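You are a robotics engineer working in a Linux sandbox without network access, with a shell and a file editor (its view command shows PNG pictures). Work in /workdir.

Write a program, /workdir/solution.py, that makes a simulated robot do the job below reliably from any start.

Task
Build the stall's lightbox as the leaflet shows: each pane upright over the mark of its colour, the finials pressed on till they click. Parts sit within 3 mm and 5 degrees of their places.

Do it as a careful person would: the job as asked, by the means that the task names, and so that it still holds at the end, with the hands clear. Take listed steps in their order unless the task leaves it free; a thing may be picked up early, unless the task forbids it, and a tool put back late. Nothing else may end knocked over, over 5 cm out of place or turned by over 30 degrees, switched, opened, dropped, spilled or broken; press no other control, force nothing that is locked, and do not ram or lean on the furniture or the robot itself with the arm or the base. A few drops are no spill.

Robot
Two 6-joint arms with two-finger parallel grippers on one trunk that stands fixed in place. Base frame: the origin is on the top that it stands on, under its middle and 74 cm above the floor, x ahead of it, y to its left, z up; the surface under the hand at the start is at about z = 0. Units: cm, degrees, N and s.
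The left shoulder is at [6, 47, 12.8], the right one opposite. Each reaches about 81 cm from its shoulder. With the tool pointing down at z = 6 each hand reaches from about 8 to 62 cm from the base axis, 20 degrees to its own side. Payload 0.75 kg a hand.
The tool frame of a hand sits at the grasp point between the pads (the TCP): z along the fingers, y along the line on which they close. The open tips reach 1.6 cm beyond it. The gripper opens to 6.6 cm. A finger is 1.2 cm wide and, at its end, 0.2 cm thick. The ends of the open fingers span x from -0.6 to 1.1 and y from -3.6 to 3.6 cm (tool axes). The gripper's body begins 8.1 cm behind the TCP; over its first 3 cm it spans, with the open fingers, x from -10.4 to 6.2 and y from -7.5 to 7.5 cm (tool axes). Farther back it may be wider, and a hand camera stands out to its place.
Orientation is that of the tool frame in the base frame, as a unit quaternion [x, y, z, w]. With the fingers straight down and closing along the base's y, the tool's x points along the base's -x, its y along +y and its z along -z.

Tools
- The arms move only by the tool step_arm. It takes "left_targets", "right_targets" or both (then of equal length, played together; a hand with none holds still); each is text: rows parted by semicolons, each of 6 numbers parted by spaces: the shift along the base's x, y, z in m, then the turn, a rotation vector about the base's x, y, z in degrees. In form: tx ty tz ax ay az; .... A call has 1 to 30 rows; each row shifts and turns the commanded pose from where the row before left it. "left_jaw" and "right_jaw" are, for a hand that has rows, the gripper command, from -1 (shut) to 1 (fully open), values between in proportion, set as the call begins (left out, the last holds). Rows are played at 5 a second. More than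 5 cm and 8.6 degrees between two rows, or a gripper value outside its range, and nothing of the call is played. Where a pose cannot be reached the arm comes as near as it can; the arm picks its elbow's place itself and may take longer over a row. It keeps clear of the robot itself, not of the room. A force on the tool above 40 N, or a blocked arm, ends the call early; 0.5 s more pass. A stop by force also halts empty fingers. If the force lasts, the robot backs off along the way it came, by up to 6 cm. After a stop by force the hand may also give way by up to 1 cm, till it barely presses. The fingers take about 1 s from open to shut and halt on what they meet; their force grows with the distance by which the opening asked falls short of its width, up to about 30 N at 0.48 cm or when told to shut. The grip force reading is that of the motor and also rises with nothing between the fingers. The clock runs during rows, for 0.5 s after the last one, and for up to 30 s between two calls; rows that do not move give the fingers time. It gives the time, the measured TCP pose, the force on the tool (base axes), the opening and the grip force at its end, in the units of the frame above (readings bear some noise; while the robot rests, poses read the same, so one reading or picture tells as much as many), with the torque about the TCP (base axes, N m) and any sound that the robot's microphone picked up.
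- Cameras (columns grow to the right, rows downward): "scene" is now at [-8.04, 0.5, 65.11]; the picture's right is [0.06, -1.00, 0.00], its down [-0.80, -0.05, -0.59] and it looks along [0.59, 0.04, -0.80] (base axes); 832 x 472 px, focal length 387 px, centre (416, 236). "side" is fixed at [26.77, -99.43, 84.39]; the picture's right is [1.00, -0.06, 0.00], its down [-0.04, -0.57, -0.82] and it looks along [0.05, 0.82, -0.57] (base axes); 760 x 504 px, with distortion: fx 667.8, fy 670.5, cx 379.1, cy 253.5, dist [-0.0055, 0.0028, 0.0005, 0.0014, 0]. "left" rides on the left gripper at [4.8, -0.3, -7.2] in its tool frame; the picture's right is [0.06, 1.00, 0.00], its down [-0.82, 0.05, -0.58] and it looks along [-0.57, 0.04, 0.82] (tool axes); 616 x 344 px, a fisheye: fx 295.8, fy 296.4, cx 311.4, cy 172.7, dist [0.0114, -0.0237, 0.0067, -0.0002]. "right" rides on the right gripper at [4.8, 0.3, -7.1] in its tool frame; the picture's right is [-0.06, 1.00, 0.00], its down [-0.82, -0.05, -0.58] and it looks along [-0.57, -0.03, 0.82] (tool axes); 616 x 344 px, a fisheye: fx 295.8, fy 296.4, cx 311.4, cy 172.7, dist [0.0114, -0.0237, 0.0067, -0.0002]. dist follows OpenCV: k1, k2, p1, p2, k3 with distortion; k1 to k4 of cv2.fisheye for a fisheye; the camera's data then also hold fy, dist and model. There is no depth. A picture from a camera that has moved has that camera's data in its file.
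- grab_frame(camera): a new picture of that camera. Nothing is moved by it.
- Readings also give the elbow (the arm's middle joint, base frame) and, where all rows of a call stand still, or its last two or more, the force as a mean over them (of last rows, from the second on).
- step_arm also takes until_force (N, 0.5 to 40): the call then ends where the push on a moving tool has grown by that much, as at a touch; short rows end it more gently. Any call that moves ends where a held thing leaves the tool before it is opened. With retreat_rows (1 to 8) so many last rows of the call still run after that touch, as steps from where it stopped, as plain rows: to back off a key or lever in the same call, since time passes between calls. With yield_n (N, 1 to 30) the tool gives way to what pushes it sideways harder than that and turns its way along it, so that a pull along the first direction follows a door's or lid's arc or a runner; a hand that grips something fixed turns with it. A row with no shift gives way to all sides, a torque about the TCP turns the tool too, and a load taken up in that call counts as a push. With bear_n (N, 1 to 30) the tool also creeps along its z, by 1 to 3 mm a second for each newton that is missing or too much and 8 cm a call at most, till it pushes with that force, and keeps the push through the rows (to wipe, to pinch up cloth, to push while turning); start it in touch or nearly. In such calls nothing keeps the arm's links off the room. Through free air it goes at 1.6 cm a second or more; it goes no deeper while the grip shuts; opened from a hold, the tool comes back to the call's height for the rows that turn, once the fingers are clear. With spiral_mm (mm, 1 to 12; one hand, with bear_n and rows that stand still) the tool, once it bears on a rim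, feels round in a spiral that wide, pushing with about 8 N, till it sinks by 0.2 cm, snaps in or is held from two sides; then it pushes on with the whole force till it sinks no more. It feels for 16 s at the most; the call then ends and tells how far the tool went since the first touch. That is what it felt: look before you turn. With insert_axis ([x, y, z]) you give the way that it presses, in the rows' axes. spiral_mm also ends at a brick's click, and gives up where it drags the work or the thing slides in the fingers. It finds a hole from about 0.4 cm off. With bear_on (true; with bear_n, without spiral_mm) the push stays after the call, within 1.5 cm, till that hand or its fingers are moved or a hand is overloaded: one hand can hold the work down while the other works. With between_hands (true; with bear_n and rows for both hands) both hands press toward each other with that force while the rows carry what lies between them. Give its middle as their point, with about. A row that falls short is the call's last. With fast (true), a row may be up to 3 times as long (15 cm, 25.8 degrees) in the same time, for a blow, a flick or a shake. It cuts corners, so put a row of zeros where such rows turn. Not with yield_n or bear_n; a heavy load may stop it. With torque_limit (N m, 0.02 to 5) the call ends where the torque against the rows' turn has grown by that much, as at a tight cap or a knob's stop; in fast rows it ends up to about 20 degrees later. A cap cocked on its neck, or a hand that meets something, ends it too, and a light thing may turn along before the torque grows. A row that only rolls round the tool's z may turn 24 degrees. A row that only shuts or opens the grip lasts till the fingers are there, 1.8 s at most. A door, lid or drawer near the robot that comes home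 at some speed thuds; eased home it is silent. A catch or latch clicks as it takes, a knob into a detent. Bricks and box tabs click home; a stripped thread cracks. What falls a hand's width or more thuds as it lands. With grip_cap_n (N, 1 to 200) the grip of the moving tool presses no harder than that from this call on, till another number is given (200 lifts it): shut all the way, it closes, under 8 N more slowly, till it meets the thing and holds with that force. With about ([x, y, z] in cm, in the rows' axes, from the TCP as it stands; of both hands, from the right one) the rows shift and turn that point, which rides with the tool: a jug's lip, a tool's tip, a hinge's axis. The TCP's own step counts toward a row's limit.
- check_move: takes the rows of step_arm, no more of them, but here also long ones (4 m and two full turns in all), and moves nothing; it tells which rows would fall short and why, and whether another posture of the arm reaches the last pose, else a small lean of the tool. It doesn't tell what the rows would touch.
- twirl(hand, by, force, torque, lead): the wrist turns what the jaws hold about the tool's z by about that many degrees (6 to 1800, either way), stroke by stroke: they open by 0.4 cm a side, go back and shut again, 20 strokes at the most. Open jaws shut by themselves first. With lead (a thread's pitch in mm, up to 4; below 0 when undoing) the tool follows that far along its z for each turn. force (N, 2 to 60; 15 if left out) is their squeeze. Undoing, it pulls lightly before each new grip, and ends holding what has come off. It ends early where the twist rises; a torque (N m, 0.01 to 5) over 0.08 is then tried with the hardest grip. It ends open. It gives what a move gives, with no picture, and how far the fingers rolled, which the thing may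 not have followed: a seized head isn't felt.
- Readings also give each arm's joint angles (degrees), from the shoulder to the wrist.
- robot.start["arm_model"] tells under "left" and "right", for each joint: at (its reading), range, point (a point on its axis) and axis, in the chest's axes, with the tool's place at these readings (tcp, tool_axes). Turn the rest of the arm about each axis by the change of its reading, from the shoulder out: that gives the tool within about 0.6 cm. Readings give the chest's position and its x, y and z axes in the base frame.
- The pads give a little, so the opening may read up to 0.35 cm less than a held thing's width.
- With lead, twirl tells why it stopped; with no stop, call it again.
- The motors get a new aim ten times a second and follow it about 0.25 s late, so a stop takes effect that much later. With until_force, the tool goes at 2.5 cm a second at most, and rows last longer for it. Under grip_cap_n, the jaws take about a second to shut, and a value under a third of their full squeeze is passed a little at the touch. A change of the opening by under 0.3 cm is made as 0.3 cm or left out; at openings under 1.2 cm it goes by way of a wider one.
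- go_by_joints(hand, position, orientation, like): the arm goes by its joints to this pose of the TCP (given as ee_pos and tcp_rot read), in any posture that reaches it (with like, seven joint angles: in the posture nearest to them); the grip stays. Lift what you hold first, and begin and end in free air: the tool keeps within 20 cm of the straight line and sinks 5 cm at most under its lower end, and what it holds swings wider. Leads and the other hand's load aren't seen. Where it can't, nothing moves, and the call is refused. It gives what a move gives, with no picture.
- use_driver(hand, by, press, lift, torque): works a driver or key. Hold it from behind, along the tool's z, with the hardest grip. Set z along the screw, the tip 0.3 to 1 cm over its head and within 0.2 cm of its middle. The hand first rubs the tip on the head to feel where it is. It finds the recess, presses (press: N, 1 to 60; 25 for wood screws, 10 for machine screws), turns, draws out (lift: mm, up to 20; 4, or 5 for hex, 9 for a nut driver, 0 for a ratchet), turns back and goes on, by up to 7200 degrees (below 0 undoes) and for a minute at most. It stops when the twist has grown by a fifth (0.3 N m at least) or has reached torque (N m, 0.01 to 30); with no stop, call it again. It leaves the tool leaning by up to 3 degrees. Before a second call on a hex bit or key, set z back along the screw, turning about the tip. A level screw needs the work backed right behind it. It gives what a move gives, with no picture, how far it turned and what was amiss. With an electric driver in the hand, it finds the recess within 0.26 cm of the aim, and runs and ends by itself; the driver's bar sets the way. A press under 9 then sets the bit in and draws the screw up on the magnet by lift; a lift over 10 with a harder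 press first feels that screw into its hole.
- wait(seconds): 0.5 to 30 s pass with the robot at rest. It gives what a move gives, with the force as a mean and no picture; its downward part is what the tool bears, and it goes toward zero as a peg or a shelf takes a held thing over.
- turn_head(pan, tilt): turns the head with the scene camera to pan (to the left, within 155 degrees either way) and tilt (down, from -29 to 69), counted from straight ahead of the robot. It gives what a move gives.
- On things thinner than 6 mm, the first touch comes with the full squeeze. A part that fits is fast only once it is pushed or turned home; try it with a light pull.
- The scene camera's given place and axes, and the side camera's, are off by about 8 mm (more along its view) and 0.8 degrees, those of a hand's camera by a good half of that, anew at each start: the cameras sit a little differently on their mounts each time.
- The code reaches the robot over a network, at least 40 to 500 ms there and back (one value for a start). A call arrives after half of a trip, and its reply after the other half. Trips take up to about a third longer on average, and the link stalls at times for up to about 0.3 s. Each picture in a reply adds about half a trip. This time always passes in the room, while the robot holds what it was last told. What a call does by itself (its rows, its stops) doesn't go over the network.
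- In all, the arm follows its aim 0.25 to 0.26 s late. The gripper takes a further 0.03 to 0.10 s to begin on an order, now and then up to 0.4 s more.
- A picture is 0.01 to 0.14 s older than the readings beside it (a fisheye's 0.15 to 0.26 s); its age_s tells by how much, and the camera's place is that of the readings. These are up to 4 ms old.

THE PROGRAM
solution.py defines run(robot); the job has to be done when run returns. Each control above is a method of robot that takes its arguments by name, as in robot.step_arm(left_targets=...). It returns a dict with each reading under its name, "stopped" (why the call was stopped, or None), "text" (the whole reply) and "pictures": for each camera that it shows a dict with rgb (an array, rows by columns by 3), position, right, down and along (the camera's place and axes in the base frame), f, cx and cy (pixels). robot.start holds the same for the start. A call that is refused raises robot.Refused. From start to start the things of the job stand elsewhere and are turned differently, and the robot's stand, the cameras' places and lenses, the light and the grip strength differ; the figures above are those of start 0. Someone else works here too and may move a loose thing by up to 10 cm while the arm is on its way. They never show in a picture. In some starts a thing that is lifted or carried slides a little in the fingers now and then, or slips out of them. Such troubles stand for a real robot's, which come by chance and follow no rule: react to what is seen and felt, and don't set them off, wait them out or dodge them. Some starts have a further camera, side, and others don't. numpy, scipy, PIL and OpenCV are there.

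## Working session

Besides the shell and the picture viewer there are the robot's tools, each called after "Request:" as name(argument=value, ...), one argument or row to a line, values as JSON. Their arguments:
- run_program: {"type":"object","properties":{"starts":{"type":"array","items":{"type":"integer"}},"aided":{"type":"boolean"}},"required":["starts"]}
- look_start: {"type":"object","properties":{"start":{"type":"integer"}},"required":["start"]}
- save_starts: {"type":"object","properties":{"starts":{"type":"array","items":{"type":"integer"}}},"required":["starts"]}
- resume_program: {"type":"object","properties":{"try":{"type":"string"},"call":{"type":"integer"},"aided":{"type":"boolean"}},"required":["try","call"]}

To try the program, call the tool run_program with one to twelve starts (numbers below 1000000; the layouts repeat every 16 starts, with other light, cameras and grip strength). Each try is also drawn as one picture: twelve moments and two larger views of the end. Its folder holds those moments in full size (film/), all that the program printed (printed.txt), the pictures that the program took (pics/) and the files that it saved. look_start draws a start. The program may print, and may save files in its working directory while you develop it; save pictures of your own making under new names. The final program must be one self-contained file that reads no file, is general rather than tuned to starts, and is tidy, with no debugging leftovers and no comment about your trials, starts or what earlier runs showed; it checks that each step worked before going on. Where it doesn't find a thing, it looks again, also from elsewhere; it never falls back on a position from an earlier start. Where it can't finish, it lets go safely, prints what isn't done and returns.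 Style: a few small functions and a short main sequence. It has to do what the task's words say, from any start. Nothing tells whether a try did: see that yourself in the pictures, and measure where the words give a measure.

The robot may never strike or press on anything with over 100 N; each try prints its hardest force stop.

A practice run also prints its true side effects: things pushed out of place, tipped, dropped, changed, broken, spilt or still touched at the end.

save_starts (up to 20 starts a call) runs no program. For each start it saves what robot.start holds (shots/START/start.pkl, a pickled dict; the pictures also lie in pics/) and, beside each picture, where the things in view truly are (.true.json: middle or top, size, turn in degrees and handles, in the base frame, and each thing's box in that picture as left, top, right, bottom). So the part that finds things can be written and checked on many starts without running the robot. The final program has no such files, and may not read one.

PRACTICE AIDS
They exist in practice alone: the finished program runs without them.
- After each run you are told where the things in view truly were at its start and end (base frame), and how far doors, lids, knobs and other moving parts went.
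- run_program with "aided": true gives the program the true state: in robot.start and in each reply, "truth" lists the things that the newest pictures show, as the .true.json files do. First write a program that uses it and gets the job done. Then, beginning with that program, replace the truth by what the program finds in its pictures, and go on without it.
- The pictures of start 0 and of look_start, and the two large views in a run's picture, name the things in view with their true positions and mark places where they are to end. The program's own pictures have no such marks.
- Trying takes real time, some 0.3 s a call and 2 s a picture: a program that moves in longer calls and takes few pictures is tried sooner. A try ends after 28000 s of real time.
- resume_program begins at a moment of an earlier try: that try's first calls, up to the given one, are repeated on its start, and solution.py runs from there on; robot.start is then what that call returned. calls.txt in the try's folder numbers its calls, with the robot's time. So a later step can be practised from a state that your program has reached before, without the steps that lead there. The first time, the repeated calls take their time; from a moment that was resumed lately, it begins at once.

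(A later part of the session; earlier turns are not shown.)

```bash
cd /workdir; for s in 0 3; do echo == $s; cut -c1-230 runs/041_start$s/printed.txt | head -75; done
```

```text
== 0
 [1] #26 close_on orange pane true [ -1.8 -32.5   7.1] yaw -90 tilt 2 | est-true [ 0.15  0.16 -0.05] yaw -0.0 tilt 0.7 fit 0.97/198 moved [-0.07  0.03 -0.04  0.1   0.73 -0.74]
   close_on #31 right gap 0.32 tip [0.   0.7  7.29] skew 0
DROP orange pane from [-25.88 -20.32   7.29] -> [-27.6 -21.    0.2] yaw -62 tilt 90 [0.0, 0.4]
   find #41 orange pane 1.27 [-27.2  -20.88   0.02] [-0.   -0.01 -1.  ]
   find_foot #46 [-27.21 -20.96  -0.05] up [ 0.88  0.48 -0.  ] | [-27.6 -21.    0.2] yaw -62 tilt 90 [0.0, 0.4]
   scoop #46 False
      slide_flat -1 r 0.00 d 0.50 miss [-0.03  0.12 -0.41 -0.07  0.11 -0.3 ] F [ 0.1 -4.6 21.6] T [-0.84, -0.29, -0.15] dq [ 0.07  2.9  -0.48  0.06 -1.16 -0.38] yaw 119 
      slide_flat -1 r 0.00 d 0.50 miss [ 0.67 -0.09  0.02  0.05 -0.69  0.02] F [-5.6 -4.8 20.5] T [-0.78, -0.12, -0.26] dq [-1.42  2.62 -0.86 -0.82 -1.29 -0.84] yaw 118 
      slide_flat -1 r 0.00 d 0.29 miss [ 0.17 -0.25 -0.06 -0.65 -0.36 -0.19] F [-2.1  1.   7.4] T [-0.33, -0.02, -0.21] dq [-0.54  1.68 -0.51 -0.82 -0.49 -0.03] yaw 119 
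      slide_flat -1 r 0.00 d 0.40 miss [ 0.42 -0.31 -0.02 -0.73 -0.37 -0.33] F [-3.2 -0.3  7.7] T [-0.21, -0.02, -0.14] dq [-1.04  2.46 -1.03 -0.88 -0.37 -0.35] yaw 119 [-25.1 -20.5   0.2] yaw -62 tilt 90 [0.0, 0.4]
      slide_flat -1 r 0.00 d 0.51 miss [-0.08 -0.37 -0.   -1.08  0.07 -0.49] F [-0.1  4.3  4.6] T [-0.11, -0.05, 0.08] dq [-0.29  1.55 -0.13 -0.32 -0.27  0.74] yaw 114 
      slide_flat -1 r 0.00 d 0.70 miss [-0.09 -0.65 -0.05 -1.99  0.1  -0.48] F [1.  4.2 8.8] T [-0.22, -0.06, 0.11] dq [ 0.29  2.08 -0.01 -0.23 -0.01  0.82] yaw 109 
      slide_flat -1 r 0.00 d 0.78 miss [-0.13 -0.92 -0.01 -2.24  0.39 -0.98] F [1.4 4.6 9. ] T [-0.19, -0.01, 0.09] dq [-0.17  1.93  0.4   0.06  0.    0.87] yaw 105 
      slide_flat -1 r 0.00 d 0.85 miss [-0.11 -0.78  0.02 -2.19  0.36  0.09] F [ 0.7  3.3 10.4] T [-0.26, 0.02, 0.07] dq [-0.47  2.35  0.24  0.34 -0.31 -0.21] yaw 99 
      slide_flat -1 r 0.00 d 0.89 miss [-0.13 -0.84  0.01 -2.31  0.21 -0.26] F [0.2 4.7 8.7] T [-0.18, 0.03, 0.07] dq [-0.26  2.53  0.38  0.06 -0.52  0.54] yaw 95 
      slide_flat -1 r 0.00 d 0.97 miss [-0.17 -1.09 -0.04 -2.73  0.78 -0.04] F [ 1.4  5.6 11.2] T [-0.26, 0.02, 0.05] dq [-0.77  2.76  0.68  0.69 -0.58 -0.75] yaw 90 [-25.3 -27.8   0.2] yaw -79 tilt 90 [0.0, 0.4]
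      slide_flat -1 r 0.00 d 0.99 miss [ 0.57 -1.03  0.07 -2.14 -0.29  0.52] F [-6.4  1.6 21.9] T [-0.7, 0.29, -0.27] dq [-1.81  3.33  0.13 -0.72 -1.03 -1.77] yaw 89 
      slide_flat -1 r 0.00 d 0.75 miss [ 0.38 -0.83  0.   -2.09 -0.18 -0.05] F [-6.8  0.7 20.7] T [-0.65, 0.21, -0.29] dq [-1.22  3.07 -0.18 -1.15 -0.6  -0.59] yaw 90 
      slide_flat -1 r 0.00 d 0.53 miss [ 0.5  -0.8   0.03 -0.92 -0.09  0.04] F [-7.   1.7 12.2] T [-0.35, 0.19, -0.31] dq [-1.81  2.61 -0.21 -0.74 -1.01 -1.57] yaw 90 
      slide_flat -1 r 0.00 d 0.52 miss [ 0.02 -0.14 -0.21 -0.46  0.47 -0.19] F [ 0.1  0.3 -1.7] T [0.05, -0.02, 0.01] dq [-0.52  1.23 -0.88  0.3  -0.63 -0.54] yaw 90 
   slide_flat #67 right to [-25.35 -30.     1.75] | [-23.1 -28.2   0.2] yaw -78 tilt 90 [0.0, 0.4]
 [2] #71 stand_up orange pane true [-23.1 -28.2   0.2] yaw -78 tilt 90 | est-true [ 0.09 -0.17 -0.4 ] yaw 159.6 tilt 90.6 fit 0.52/116 moved [-0.36 -0.31 -0.18  0.22  0.93 10.37]
      pry_up -1 r 0.00 d 0.90 miss [-0.08  0.07 -0.13  0.06  0.37  0.15] F [-1.6  0.   4.7] T [-0.09, 0.06, 0.0] dq [ 0.4   2.49 -0.11 -1.67 -0.89  2.4 ] yaw 180 
      pry_up -1 r 13.96 d 0.90 miss [ 0.07 -0.   -0.12 -0.08 -0.23 -0.3 ] F [-1.   1.4 -1.5] T [0.01, -0.01, -0.07] dq [ 0.34  1.66  0.11 -2.1  -0.7   2.67] yaw -180 
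      pry_up -1 r 13.30 d 0.90 miss [ 0.08  0.1   0.1  -0.02  0.23 -0.4 ] F [-6.2 -2.  12.7] T [-0.19, 0.19, -0.09] dq [-0.12  2.53 -0.18 -1.71 -0.52  2.1 ] yaw -180 
      pry_up -1 r 12.65 d 0.90 miss [-0.11 -0.14 -0.13 -0.55 -0.17  0.07] F [-0.9  1.3 -1.4] T [-0.03, -0.05, -0.02] dq [ 0.53  1.87 -0.34 -1.74 -0.33  2.51] yaw 180 
      pry_up -1 r 12.00 d 0.90 miss [ 0.49 -0.2  -0.05 -0.47 -0.33 -0.4 ] F [-7.9 -2.3 18.2] T [0.02, 0.27, -0.07] dq [-0.81  2.86  0.21 -2.27 -0.5   2.06] yaw -180 
      pry_up 0 r 12.50 d 0.90 miss [-0.03 -0.22 -0.06 -0.41 -0.34 -0.72] F [-7.9 -3.2 17.2] T [-0.02, 0.3, -0.04] dq [-1.1   2.75 -0.09 -2.21 -0.57  2.31] yaw -179 [-22.6 -27.4   0.2] yaw -85 tilt 90 [0.0, 0.4]
      pry_up 3 r 12.47 d 1.00 miss [-1.11 -0.21 -0.1  -0.73 -0.28  0.65] F [-0.2  0.3 -0.7] T [-0.01, 0.0, -0.01] dq [ 0.81  1.72 -0.64 -1.72 -0.26  2.47] yaw 179 
      pry_up 7 r 11.38 d 1.30 miss [-1.28 -0.14  0.02 -0.36 -0.07  0.59] F [-0.8 -0.6 -1.3] T [0.02, -0.04, -0.04] dq [ 0.48  1.38 -0.42 -1.92 -0.84  2.42] yaw 179 
Setback: the orange pane has slipped off the fingertip.
       [-22.5 -27.2   0.2] yaw -86 tilt 90 [0.0, 0.4]
   find #94 orange pane 0.99 [-22.12 -27.05  -0.08] [ 0.02 -0.02  1.  ]
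   find_foot #98 [-22.15 -27.19  -0.14] up [ 1.    0.07 -0.01] | [-22.5 -27.2   0.2] yaw -86 tilt 90 [0.0, 0.4]
   scoop #98 False
      slide_flat -1 r 0.00 d 0.50 miss [ 0.05  0.08 -0.49 -0.   -0.11  0.21] F [-2.1 -6.1 29.5] T [-1.11, 0.07, -0.08] dq [-0.55  3.57 -0.16  0.3  -2.25 -0.77] yaw 94 
      slide_flat -1 r 0.00 d 0.50 miss [-0.48 -0.09 -0.01 -0.77  0.58 -0.22] F [ 5.8 -2.7 16.4] T [-0.67, 0.04, 0.13] dq [ 0.84  2.69 -0.44  0.7  -1.33  0.37] yaw 94 
      slide_flat -1 r 0.00 d 0.39 miss [-0.4  -0.31  0.01 -0.77  0.58  0.01] F [ 4.2 -2.6 14.3] T [-0.5, 0.01, 0.2] dq [ 0.49  2.67 -0.56  1.15 -0.91 -0.25] yaw 94 
      slide_flat -1 r 0.00 d 0.33 miss [-0.1  -0.08 -0.05 -1.12  0.23 -0.1 ] F [1.2 1.7 1.2] T [-0.05, -0.01, 0.06] dq [ 0.08  2.41 -0.62  0.64 -0.61 -0.17] yaw 94 [-24.5 -27.    0.2] yaw -86 tilt 90 [0.0, 0.4]
      slide_flat -1 r 0.00 d 0.60 miss [-0.1  -0.64 -0.03 -1.79  0.02 -0.04] F [0.6 2.7 6.3] T [-0.21, 0.02, 0.04] dq [-0.36  2.34  0.21  0.21 -0.74  0.18] yaw 93 
      slide_flat -1 r 0.00 d 0.75 miss [-0.1  -1.07 -0.05 -2.8   0.28 -0.54] F [ 0.6  5.7 11.5] T [-0.25, 0.06, -0.01] dq [-0.46  2.59  0.5   0.03 -0.24  0.25] yaw 92 
      slide_flat -1 r 0.00 d 0.76 miss [-0.15 -1.15  0.   -2.85  0.55  0.08] F [-0.1  5.9 12.2] T [-0.28, 0.07, 0.04] dq [-0.93  2.49  0.61  0.54 -0.17 -0.84] yaw 90 [-24.6 -28.5   0.2] yaw -89 tilt 90 [0.0, 0.4]
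      slide_flat -1 r 0.00 d 0.75 miss [ 0.34 -0.86  0.06 -2.4  -0.29  0.75] F [-4.5  1.2 17.7] T [-0.53, 0.18, -0.25] dq [-1.38  3.42 -0.25 -0.54 -0.58 -1.59] yaw 89 
      slide_flat -1 r 0.00 d 0.61 miss [ 0.31 -0.87  0.02 -1.51 -0.2   0.39] F [-5.6  1.3 17.1] T [-0.52, 0.21, -0.26] dq [-1.46  3.27 -0.19 -0.65 -1.13 -1.47] yaw 90 
      slide_flat -1 r 0.00 d 0.48 miss [ 0.24 -0.51 -0.03 -1.53  0.03  0.28] F [-3.9  2.   6.7] T [-0.14, 0.05, -0.18] dq [-1.19  2.85 -0.32 -0.45 -0.87 -1.22] yaw 90 
      slide_flat -1 r 0.00 d 0.61 miss [-0.07 -0.13 -0.16 -0.73  0.24  0.15] F [-0.2  0.4 -1.2] T [0.01, -0.01, -0.07] dq [-0.3   1.56 -0.91  0.16 -0.72 -0.28] yaw 90 
   slide_flat #115 right to [-25.35 -30.     1.66] | [-22.4 -29.1   0.2] yaw -88 tilt 90 [0.0, 0.4]
 [3] #119 stand_up orange pane true [-22.4 -29.1   0.2] yaw -88 tilt 90 | est-true [ 0.19 -0.1  -0.45] yaw 46.0 tilt 90.9 fit 0.96/216 moved [-0.06 -0.01 -0.14 -1.15  0.55  0.29]
      pry_up -1 r 0.00 d 0.90 miss [-0.02  0.04 -0.11  0.44 -0.02 -0.41] F [-3.8 -2.4 10.5] T [-0.13, 0.16, 0.0] dq [ 0.78  2.73  0.15 -1.92 -0.98  3.46] yaw -179 
      pry_up -1 r 13.16 d 0.90 miss [-0.03 -0.11 -0.08 -0.31 -0.13  0.1 ] F [-0.3  0.8 -1.1] T [0.01, -0.01, -0.07] dq [ 0.65  1.46  0.22 -1.83 -0.57  2.4 ] yaw 180 
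      pry_up -1 r 12.77 d 0.90 miss [-0.04  0.08  0.09 -0.05 -0.04 -0.14] F [-1.1  0.7 -1. ] T [-0.02, -0.02, -0.07] dq [ 0.64  2.14 -0.1  -1.71 -0.28  2.38] yaw -180 
      pry_up -1 r 12.39 d 0.90 miss [ 0.04  0.   -0.07 -0.27  0.11  0.05] F [-0.8 -0.3 -1. ] T [0.02, -0.04, -0.04] dq [ 0.34  1.6  -0.57 -1.76 -0.62  2.06] yaw 180 
      pry_up -1 r 12.00 d 0.90 miss [ 0.16  0.05  0.04 -0.03 -0.16 -0.13] F [-1.2  0.9  0. ] T [-0.02, 0.01, -0.02] dq [ 0.29  2.29  0.05 -2.13 -0.55  2.44] yaw -180 
      pry_up 0 r 12.17 d 0.90 miss [-0.1   0.01  0.08  0.32 -0.44 -0.79] F [-6.9 -6.4  5.6] T [-0.07, 0.2, 0.01] dq [-0.55  2.43 -0.4  -2.85 -0.68  3.08] yaw -179 [-22.2 -28.9   0.2] yaw -90 tilt 90 [0.0, 0.4]
      pry_up 3 r 12.08 d 1.03 miss [-0.06 -0.02  0.12  0.04 -1.09 -0.6 ] F [-9.5 -2.7 -2.9] T [-0.03, 0.17, 0.03] dq [-0.95  1.32 -0.37 -3.26 -0.52  2.82] yaw -179 
      pry_up 7 r 12.05 d 1.09 miss [-0.01 -0.05  0.23  0.01 -1.21 -0.63] F [-10.9  -3.3  -1.6] T [-0.12, 0.18, -0.04] dq [-1.07  1.11 -0.29 -3.39 -0.63  2.66] yaw -179 
      pry_up 13 r 12.05 d 1.13 miss [ 0.06 -0.07  0.42 -0.47 -1.53 -0.94] F [-12.   -2.7   0.8] T [-0.06, 0.24, -0.06] dq [-0.92  1.2  -0.61 -3.49 -0.2   2.79] yaw -179 [-22.1 -28.8   1.5] yaw -90 tilt 102 [0.0, 2.9]
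      pry_up 20 r 12.07 d 1.13 miss [ 0.17 -0.11  0.43 -0.47 -1.25 -0.66] F [-11.8  -1.8   3.1] T [-0.03, 0.24, -0.01] dq [-1.24  1.03 -0.38 -3.15 -0.97  1.82] yaw -179 
      pry_up 28 r 12.13 d 1.13 miss [ 0.21 -0.12  0.49 -0.4  -1.5  -0.4 ] F [-11.9  -0.9   3.1] T [-0.04, 0.17, -0.09] dq [-0.8   0.84 -0.21 -3.29 -1.49  1.84] yaw -180 
      pry_up 35 r 12.16 d 1.13 miss [ 0.35 -0.16  0.57 -0.34 -1.79 -0.7 ] F [-11.3  -2.4   5.3] T [0.01, 0.26, -0.01] dq [-0.64  0.56 -0.1  -3.34 -1.92  2.05] yaw -179 
      pry_up 42 r 12.20 d 1.12 miss [-0.58 -0.19  0.52 -0.81 -0.1   0.42] F [-1.1 -1.4 -0.7] T [0.01, -0.01, -0.08] dq [ 0.6   0.54  0.08 -1.46 -1.49  1.04] yaw 180 
      pry_up 49 r 11.42 d 1.30 miss [-0.51  0.02  1.28  0.23 -0.75  0.41] F [-1.1 -0.8 -0.2] T [0.02, -0.07, 0.02] dq [ 0.73  0.77 -0.24 -1.38 -1.58  1.05] yaw 180 
Setback: the orange pane has slipped off the fingertip.
   #146 t=308  ['heard: thud']
       [-22.7 -28.9   0.2] yaw -90 tilt 90 [0.0, 0.4]
   find #151 orange pane 1.24 [-22.42 -28.85   0.14] [-0.   -0.01  1.  ]
   find_foot #155 [-22.38 -28.91  -0.03] up [1. 0. 0.] | [-22.7 -28.9   0.2] yaw -90 tilt 90 [0.0, 0.4]
   scoop #155 False
      slide_flat -1 r 0.00 d 0.50 miss [ 0.04  0.15 -0.33  0.07 -0.11 -0.22] F [-1.4 -9.9 31.2] T [-0.32, 0.17, -0.01] dq [-0.22  3.69 -0.25  0.61 -1.83 -0.76] yaw 90 
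      slide_flat -1 r 0.00 d 0.50 miss [-0.49 -0.09  0.01 -0.07  0.71 -0.08] F [ 5.4 -8.4 26. ] T [-0.56, 0.09, 0.14] dq [ 0.54  3.   -0.21  1.43 -1.97 -0.66] yaw 90 
      slide_flat -1 r 0.00 d 0.20 miss [-0.27 -0.17 -0.07 -0.33  0.48 -0.32] F [2.9 2.6 6.7] T [-0.23, 0.02, 0.08] dq [ 0.15  1.84  0.11  1.41 -1.01 -0.56] yaw 91 
      slide_flat -1 r 0.00 d 0.33 miss [-0.36 -0.21 -0.01 -0.51  0.25 -0.55] F [1.9 1.3 6. ] T [-0.26, 0.0, 0.1] dq [ 0.57  1.99  0.17  1.1  -1.1   0.31] yaw 91 [-24.2 -28.5   0.2] yaw -90 tilt 90 [0.0, 0.4]
      slide_flat -1 r 0.00 d 0.48 miss [-0.2  -0.46  0.   -1.06  0.27 -0.61] F [2.1 3.1 7.1] T [-0.17, -0.01, 0.15] dq [ 0.09  2.23  0.34  1.04 -0.95 -0.07] yaw 91 
      slide_flat -1 r 0.00 d 0.61 miss [-0.15 -0.73 -0.04 -1.51  0.28 -0.56] F [ 2.7  3.7 11.6] T [-0.39, 0.04, 0.17] dq [-0.1   2.37  0.69  0.98 -0.99 -0.26] yaw 91 
      slide_flat -1 r 0.00 d 0.62 miss [-0.07 -0.6   0.   -1.63  0.05  0.05] F [0.2 2.9 6.9] T [-0.15, 0.01, -0.02] dq [-0.45  2.69  0.37  0.58 -0.9  -0.57] yaw 90 [-24.5 -29.2   0.2] yaw -91 tilt 90 [0.0, 0.4]
== 3
 [1] #28 close_on yellow pane true [ -1.8 -19.    7.1] yaw -90 tilt 2 | est-true [ 0.06 -0.14  0.04] yaw -0.3 tilt 0.1 fit 0.78/140 moved [-0.09 -0.01  0.02 -0.09  0.04 -0.27]
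   close_on #34 left gap 0.30 tip [-0.   -1.07  7.6 ] skew -0
DROP yellow pane from [-11.7  -15.83   7.77] -> [-12.7 -14.9   1. ] yaw 2 tilt 90 [0.8, 1.2]
   find #45 yellow pane 1.36 [-12.49 -14.77   0.91] [ 0.01  0.01 -1.  ]
   find_foot #49 [-12.5  -14.77   0.96] up [-0.04  1.    0.  ] | [-12.7 -14.9   1. ] yaw 2 tilt 90 [0.8, 1.2]
   scoop #49 False
      slide_flat -1 r 0.00 d 0.50 miss [ 0.02 -0.2  -0.42 -0.07  0.02  0.19] F [-1.1 -1.3 13.3] T [-0.52, 0.11, -0.06] dq [-0.58  1.53 -0.16  0.4  -0.69 -0.76] yaw 92 
      slide_flat -1 r 0.00 d 0.50 miss [-0.45 -0.27 -0.02 -0.66  0.75  0.43] F [2.  0.6 1.1] T [-0.03, -0.06, 0.07] dq [ 0.43  0.33 -0.17  0.69 -0.03 -0.4 ] yaw 92 
      slide_flat -1 r 0.00 d 0.77 miss [-0.16 -0.29  0.27 -0.87  0.45  0.22] F [0.7 2.4 1.1] T [-0.07, -0.02, 0.02] dq [ 0.17  0.51 -0.46  0.51  0.39 -0.22] yaw 92 
      slide_flat -1 r 0.00 d 1.04 miss [-0.57 -0.32  0.07 -1.32  0.95  0.58] F [1.2 0.5 3.9] T [-0.05, -0.07, 0.09] dq [ 0.57  1.12 -0.27  0.92  0.19 -0.44] yaw 92 
      slide_flat -1 r 0.00 d 1.25 miss [-0.89 -0.39  0.07 -1.77  1.23  0.36] F [3.8 1.6 6.2] T [-0.27, -0.09, 0.14] dq [ 0.93  1.4  -0.2   1.14  0.33  0.  ] yaw 92 
      slide_flat -1 r 0.00 d 1.30 miss [-0.6  -0.43  0.06 -1.52  1.03  0.25] F [1.5 2.  4.9] T [-0.12, -0.09, 0.1] dq [ 0.51  1.42 -0.05  1.07 -0.17 -0.27] yaw 92 
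      slide_flat -1 r 0.00 d 1.30 miss [-0.92 -0.52  0.04 -1.74  1.18  0.6 ] F [3.5 0.5 7.6] T [-0.19, -0.09, 0.09] dq [ 0.89  1.35  0.15  1.25 -0.07 -0.35] yaw 92 
      slide_flat -1 r 0.00 d 1.30 miss [-1.06 -0.53  0.01 -2.18  1.34  0.26] F [ 3.7  0.7 11.2] T [-0.33, -0.09, 0.11] dq [ 1.06  1.61 -0.15  1.4   0.41  0.05] yaw 92 
      slide_flat -1 r 0.00 d 1.30 miss [-0.85 -0.53  0.04 -1.81  1.35  0.25] F [3.9 2.9 7.7] T [-0.19, -0.09, 0.12] dq [ 0.63  1.47  0.02  1.62 -0.02 -0.51] yaw 92 
      slide_flat -1 r 0.00 d 1.30 miss [-0.67 -0.52  0.01 -2.01  1.26  0.26] F [3.7 1.9 7.9] T [-0.19, -0.06, 0.13] dq [ 0.39  1.67 -0.21  1.56  0.13 -0.73] yaw 92 [-21.6 -16.    0.7] yaw -21 tilt 90 [0.0, 1.3]
      slide_flat -1 r 0.00 d 1.30 miss [-0.33 -0.9   0.02 -2.33  1.05 -0.31] F [1.5 4.6 8.4] T [-0.18, -0.09, 0.05] dq [-0.11  1.35  0.31  1.23  0.23 -1.01] yaw 92 
      slide_flat -1 r 0.00 d 1.30 miss [-0.33 -0.98 -0.04 -2.66  0.95  0.15] F [0.7 5.4 8.1] T [-0.19, -0.06, 0.07] dq [-0.73  1.51  0.32  1.06  0.39 -0.85] yaw 91 
      slide_flat -1 r 0.00 d 1.30 miss [-0.3  -0.96  0.04 -2.43  0.97 -0.21] F [0.5 6.  8. ] T [-0.16, -0.04, 0.02] dq [-0.82  1.38  0.41  1.12  0.2  -1.11] yaw 90 [-22.3 -18.2   0.6] yaw -16 tilt 90 [0.0, 1.2]
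      slide_flat -1 r 0.00 d 1.30 miss [ 1.02 -1.02  0.04 -2.22 -0.21 -0.3 ] F [-8.9 -0.8 21.7] T [-0.68, 0.04, -0.28] dq [-2.42  2.79 -0.56 -0.48 -0.17 -1.54] yaw 90 
      slide_flat -1 r 0.00 d 1.06 miss [ 0.81 -0.89 -0.03 -1.9   0.22 -0.78] F [-8.3 -0.4 16.2] T [-0.5, 0.07, -0.25] dq [-2.27  2.63 -0.78 -0.33 -0.03 -1.28] yaw 91 
      slide_flat -1 r 0.00 d 0.95 miss [ 0.68 -0.8   0.02 -1.47  0.2  -0.67] F [-6.9 -1.5 16.7] T [-0.56, 0.06, -0.21] dq [-2.01  2.33 -0.76 -0.3  -0.18 -1.15] yaw 91 
      slide_flat -1 r 0.00 d 0.84 miss [-0.32 -0.16 -0.29 -0.39  0.4   0.45] F [ 0.1  0.2 -1.1] T [0.03, 0.0, -0.05] dq [-0.07  0.16 -1.09  0.41 -0.04 -0.53] yaw 90 
   slide_flat #72 right to [-22.85 -18.     2.76] | [-19.1 -18.1   0.7] yaw -7 tilt 89 [0.0, 1.4]
 [2] #76 stand_up yellow pane true [-19.1 -18.1   0.7] yaw -7 tilt 89 | est-true [-0.9   0.12 -0.22] yaw 5.4 tilt 89.2 fit 0.41/104 moved [ 0.14 -0.03  0.18  0.05 -3.15 -5.28]
      pry_up -1 r 0.00 d 0.90 miss [ 0.    0.03 -0.41 -0.26  0.5   0.13] F [-3.4 -3.8 14.5] T [-0.21, 0.21, -0.02] dq [-0.23  2.14 -0.1  -1.19 -0.62  1.65] yaw 180 
      pry_up -1 r 9.70 d 0.90 miss [-0.06 -0.1   0.03  0.15  0.37 -0.53] F [-1.7  0.7  0.6] T [-0.02, 0.01, -0.06] dq [-0.07  1.5  -0.21 -1.19 -0.16  1.61] yaw -179 
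      pry_up -1 r 9.63 d 0.90 miss [-0.04  0.05 -0.11 -0.04 -0.13  0.26] F [-0.6  1.1 -1.3] T [-0.04, 0.0, 0.03] dq [ 0.17  0.61 -0.03 -1.55 -0.26  1.97] yaw 180 
      pry_up -1 r 9.57 d 0.90 miss [-0.08  0.05 -0.02  0.14  0.28 -0.12] F [ 0.4 -0.8 -0.1] T [-0.01, -0.01, -0.01] dq [ 0.39  1.74 -0.48 -1.39 -0.28  1.83] yaw -180 
      pry_up -1 r 9.50 d 0.90 miss [-0.    0.03 -0.01  0.31  0.29 -0.16] F [-1.   0.5  0. ] T [-0.03, -0.03, -0.01] dq [-0.11  0.91 -0.59 -1.09 -0.49  1.51] yaw -180 
      pry_up 0 r 9.48 d 0.90 miss [-0.87 -0.08 -0.09 -0.22  0.08  0.14] F [ 0.1  2.2 -0.2] T [-0.02, -0.03, -0.04] dq [-0.05  0.51 -0.09 -1.25 -0.26  1.51] yaw 180 [-19.1 -18.1   0.7] yaw -7 tilt 89 [0.0, 1.4]
      pry_up 3 r 8.61 d 1.20 miss [-1.13 -0.04  0.07 -0.01  0.19 -0.05] F [-0.2 -0.2 -2. ] T [0.01, 0.0, -0.01] dq [-0.16  0.24 -0.82 -1.16 -0.32  1.29] yaw -180 
Setback: the yellow pane has slipped off the fingertip.
       [-18.6 -18.2   0.7] yaw -6 tilt 89 [0.0, 1.5]
   find #99 yellow pane 1.36 [-18.34 -18.2    0.72] [-0.1   0.    0.99]
   find_foot #103 [-18.44 -18.21   0.7 ] up [0.09 1.   0.01] | [-18.6 -18.2   0.7] yaw -6 tilt 89 [0.0, 1.5]
   scoop #103 False
      slide_flat -1 r 0.00 d 0.50 miss [-0.05 -0.05 -0.16 -0.22  0.12 -0.  ] F [ 0.4 -0.9 12.1] T [-0.19, 0.02, 0.01] dq [-0.4   1.42 -0.18  0.87 -0.2  -1.04] yaw 85 
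      slide_flat -1 r 0.00 d 0.50 miss [-0.19 -0.14 -0.03 -0.32  0.07  0.  ] F [1.6 2.  1.3] T [-0.07, 0.01, 0.06] dq [ 0.12  0.4   0.29  0.7  -0.77 -0.43] yaw 85 
      slide_flat -1 r 0.00 d 0.77 miss [-0.43 -0.3   0.02 -0.85  0.61  0.  ] F [3.5 2.6 5.2] T [-0.23, -0.02, 0.09] dq [ 0.2   0.69  0.41  1.09 -0.52 -0.69] yaw 85 
      slide_flat -1 r 0.00 d 0.94 miss [-0.71 -0.45 -0.04 -1.73  1.06  0.01] F [ 4.4  1.2 10.2] T [-0.35, -0.04, 0.12] dq [ 0.47  1.19  0.28  1.68  0.09 -0.66] yaw 85 
      slide_flat -1 r 0.00 d 0.98 miss [-0.69 -0.47  0.02 -1.95  0.89  0.25] F [3.8 3.1 8.4] T [-0.28, -0.09, 0.15] dq [ 0.54  1.26  0.17  1.48  0.28 -0.7 ] yaw 84 
      slide_flat -1 r 0.00 d 1.07 miss [-0.29 -0.42  0.19 -1.59  0.57  0.14] F [2.1 0.4 5.3] T [-0.1, 0.0, 0.12] dq [-0.02  1.5  -0.03  1.23 -0.01 -0.98] yaw 84 
      slide_flat -1 r 0.00 d 1.24 miss [-0.79 -0.51 -0.   -1.9   0.87  0.48] F [ 5.1 -0.4 16.1] T [-0.63, 0.11, 0.14] dq [ 0.67  2.04  0.2   1.63 -0.44 -0.92] yaw 84 [-23.1 -18.    0.2] yaw -13 tilt 90 [0.0, 0.4]
      slide_flat -1 r 0.00 d 1.14 miss [-0.19 -0.84 -0.04 -2.4   0.46  0.12] F [1.1 3.6 7.5] T [-0.18, -0.02, -0.02] dq [-0.21  1.41  0.64  0.99 -0.02 -1.57] yaw 86 
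      slide_flat -1 r 0.00 d 1.25 miss [-0.08 -0.95 -0.01 -2.75  0.58  0.33] F [ 0.7  5.5 10.2] T [-0.25, 0.07, -0.06] dq [-1.18  1.68  0.63  0.93  0.1  -2.19] yaw 88 
      slide_flat -1 r 0.00 d 1.29 miss [-0.06 -1.19 -0.03 -3.24  0.39  0.2 ] F [-0.8  6.2 12.9] T [-0.34, 0.1, -0.12] dq [-1.16  1.73  0.84  0.61  0.29 -1.76] yaw 90 [-23.7 -21.1   0.2] yaw -9 tilt 90 [0.0, 0.4]
      slide_flat -1 r 0.00 d 1.27 miss [ 0.84 -1.24  0.06 -2.69 -0.22 -0.26] F [-9.   0.1 25.4] T [-0.74, 0.25, -0.3] dq [-2.6   2.76  0.06 -0.52 -0.14 -2.15] yaw 90 
      slide_flat -1 r 0.00 d 0.94 miss [ 0.8  -1.12  0.02 -2.14 -0.33 -0.72] F [-8.8  1.9 16.8] T [-0.48, 0.22, -0.2] dq [-2.44  2.26 -0.06 -0.67 -0.09 -1.42] yaw 91 
      slide_flat -1 r 0.00 d 0.82 miss [ 1.76 -0.9   0.09 -1.36 -1.17 -1.06] F [-14.7  -1.2  21. ] T [-0.64, 0.26, -0.39] dq [-3.71  2.21 -0.52 -1.57 -0.57 -1.74] yaw 91 
      slide_flat -1 r 0.00 d 0.59 miss [-0.15  0.08 -0.26 -0.17  0.04  0.2 ] F [ 0.1 -0.8 -2.2] T [0.04, -0.03, -0.02] dq [-0.58  0.33 -0.92  0.4  -0.46 -0.56] yaw 91 
   slide_flat #123 right to [-22.85 -22.     2.5 ] | [-21.1 -21.4   0.2] yaw -1 tilt 90 [0.0, 0.4]
 [3] #127 stand_up yellow pane true [-21.1 -21.4   0.2] yaw -1 tilt 90 | est-true [ 0.06 -0.03 -0.15] yaw -144.1 tilt 89.5 fit 1.00/247 moved [-0.01  0.04 -0.03 -0.04 -0.23  0.01]
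      pry_up -1 r 0.00 d 0.90 miss [ 0.07  0.12 -0.38 -0.31  0.33 -0.25] F [-4.8 -5.7 21. ] T [-0.2, 0.34, 0.06] dq [-0.11  2.49  0.05 -1.31 -0.74  2.09] yaw -180 
      pry_up -1 r 10.74 d 0.90 miss [ 0.08 -0.01  0.   -0.04  0.04 -0.28] F [-0.7  1.9 -1.2] T [0.0, 0.0, -0.07] dq [-0.11  0.86  0.2  -1.57 -0.41  1.68] yaw -180 
      pry_up -1 r 10.33 d 0.90 miss [ 0.03 -0.03 -0.    0.16 -0.01 -0.23] F [-0.9  0.5 -1.4] T [0.01, -0.03, -0.04] dq [-0.08  0.8  -0.08 -1.67 -0.53  2.01] yaw -180 
      pry_up -1 r 9.91 d 0.90 miss [ 0.02 -0.22 -0.09 -0.41 -0.07 -0.36] F [-1.4  1.4 -0.9] T [0.0, 0.0, -0.07] dq [-0.01  0.55  0.36 -1.51 -0.14  1.91] yaw -180 
      pry_up -1 r 9.50 d 0.90 miss [ 0.4  -0.28  0.01 -0.39 -0.31 -0.93] F [-3.9 -0.8  2.5] T [-0.06, 0.09, -0.04] dq [-0.63  1.3   0.35 -1.7   0.12  2.01] yaw -179 
      pry_up 0 r 9.91 d 0.90 miss [-0.01 -0.28  0.01 -0.37 -0.46 -1.09] F [-4.6  0.8  0.9] T [0.04, 0.09, 0.02] dq [-0.86  1.22  0.09 -1.83 -0.    2.21] yaw -179 [-21.  -21.4   0.2] yaw 0 tilt 90 [0.0, 0.4]
      pry_up 3 r 9.91 d 1.08 miss [-0.04 -0.28  0.13 -0.41 -0.57 -0.74] F [-6.3  0.2 -1.6] T [0.05, 0.12, -0.04] dq [-1.73  0.16 -0.46 -2.01 -0.14  1.19] yaw -179 
      pry_up 7 r 9.89 d 1.23 miss [-0.01 -0.3   0.11 -0.49 -0.88 -0.89] F [-8.6 -1.7 -1.3] T [0.07, 0.18, -0.05] dq [-1.83  0.39 -0.42 -2.46 -0.35  1.56] yaw -179 
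      pry_up 13 r 9.89 d 1.30 miss [ 0.08 -0.28  0.39 -0.5  -0.93 -0.66] F [-8.5 -2.1 -1.1] T [0.0, 0.12, 0.02] dq [-2.03  0.14 -0.54 -2.39 -0.35  0.9 ] yaw -179 [-21.  -21.4   1.2] yaw 0 tilt 90 [0.0, 2.3]
      pry_up 20 r 9.92 d 1.30 miss [ 0.07 -0.27  0.39 -0.67 -0.82 -1.1 ] F [-9.4 -1.   0.4] T [0.02, 0.2, -0.03] dq [-1.91  0.44 -0.68 -2.16 -0.49  1.18] yaw -179 
      pry_up 28 r 9.89 d 1.30 miss [ 0.24 -0.28  0.51 -0.3  -1.24 -0.99] F [-7.8 -0.3  1.1] T [0.01, 0.17, -0.03] dq [-1.8   0.19 -0.38 -2.5  -1.22  1.31] yaw -179 
      pry_up 35 r 9.92 d 1.30 miss [ 0.36 -0.3   0.62 -0.76 -1.42 -0.85] F [-8.3 -2.4  3. ] T [-0.05, 0.17, -0.01] dq [-1.63  0.37 -0.69 -2.59 -0.98  1.17] yaw -179 
      pry_up 42 r 9.93 d 1.30 miss [ 0.26 -0.34  0.36 -1.09 -1.07 -0.54] F [-7.4 -3.2  4.1] T [-0.05, 0.17, -0.01] dq [-1.38  0.88 -0.48 -2.13 -1.45  0.69] yaw -179 
      pry_up 49 r 9.93 d 1.30 miss [ 0.94 -0.41  1.06 -0.1  -2.06 -0.75] F [-10.7  -2.7   6.7] T [-0.07, 0.18, -0.02] dq [-2.01  0.94 -0.6  -2.53 -1.62  0.3 ] yaw -179 
      pry_up 56 r 9.91 d 1.30 miss [ 1.14 -0.46  1.03 -0.31 -2.18 -0.87] F [-10.3  -3.9   7.6] T [-0.07, 0.24, 0.01] dq [-2.    1.1  -0.73 -2.51 -1.76  0.25] yaw -179 
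      pry_up 64 r 9.88 d 1.30 miss [ 1.17 -0.52  0.85 -0.26 -2.61 -0.78] F [-10.2  -5.1  14.3] T [-0.03, 0.37, -0.04] dq [-1.67  0.97 -0.31 -2.53 -2.58  0.19] yaw -179 
      pry_up 71 r 9.84 d 1.16 miss [ 1.22 -0.58  0.63 -0.7  -2.29 -0.78] F [-8.9 -4.8 13.8] T [-0.12, 0.31, 0.03] dq [-1.54  1.2  -0.39 -2.32 -2.39  0.14] yaw -179 
      pry_up 78 r 9.82 d 1.07 miss [ 0.93 -0.59  0.36 -0.95 -1.75 -0.29] F [-6.7 -5.1 17. ] T [-0.09, 0.39, 0.04] dq [-1.07  1.33 -0.16 -2.15 -2.32 -0.14] yaw -179 
      pry_up 86 r 9.77 d 0.92 miss [ 0.63 -0.59  0.12 -1.25 -1.48  0.49] F [-4.2 -2.1 16.9] T [-0.08, 0.43, -0.01] dq [-0.47  1.34 -0.01 -2.2  -2.15 -0.37] yaw -180 
      pry_up 93 r 9.77 d 0.79 miss [ 0.35 -0.57  0.07 -1.21 -1.16  0.85] F [-2.1 -0.2 15.5] T [-0.12, 0.32, -0.08] dq [-0.13  1.04  0.24 -2.1  -1.94 -0.53] yaw -180 
      pry_up 100 r 9.73 d 0.70 miss [ 0.26 -0.52 -0.03 -1.4  -0.93  1.42] F [ 0.2  1.3 15.7] T [-0.07, 0.31, -0.06] dq [ 0.14  1.21 -0.02 -2.21 -1.54 -0.69] yaw 180 [-15.5 -21.1   5. ] yaw 180 tilt 90 [0.0, 10.0]
      pry_up 100 r 9.73 d 0.61 miss [ 0.06 -0.23  0.1  -0.07 -0.8   0.88] F [-1.  -0.8 -1. ] T [0.02, -0.03, -0.04] dq [ 0.5  -1.11 -0.17 -1.09 -1.17 -0.14] yaw 179 [-14.4 -21.3   4.4] yaw 179 tilt 90 [0.0, 8.8]
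```

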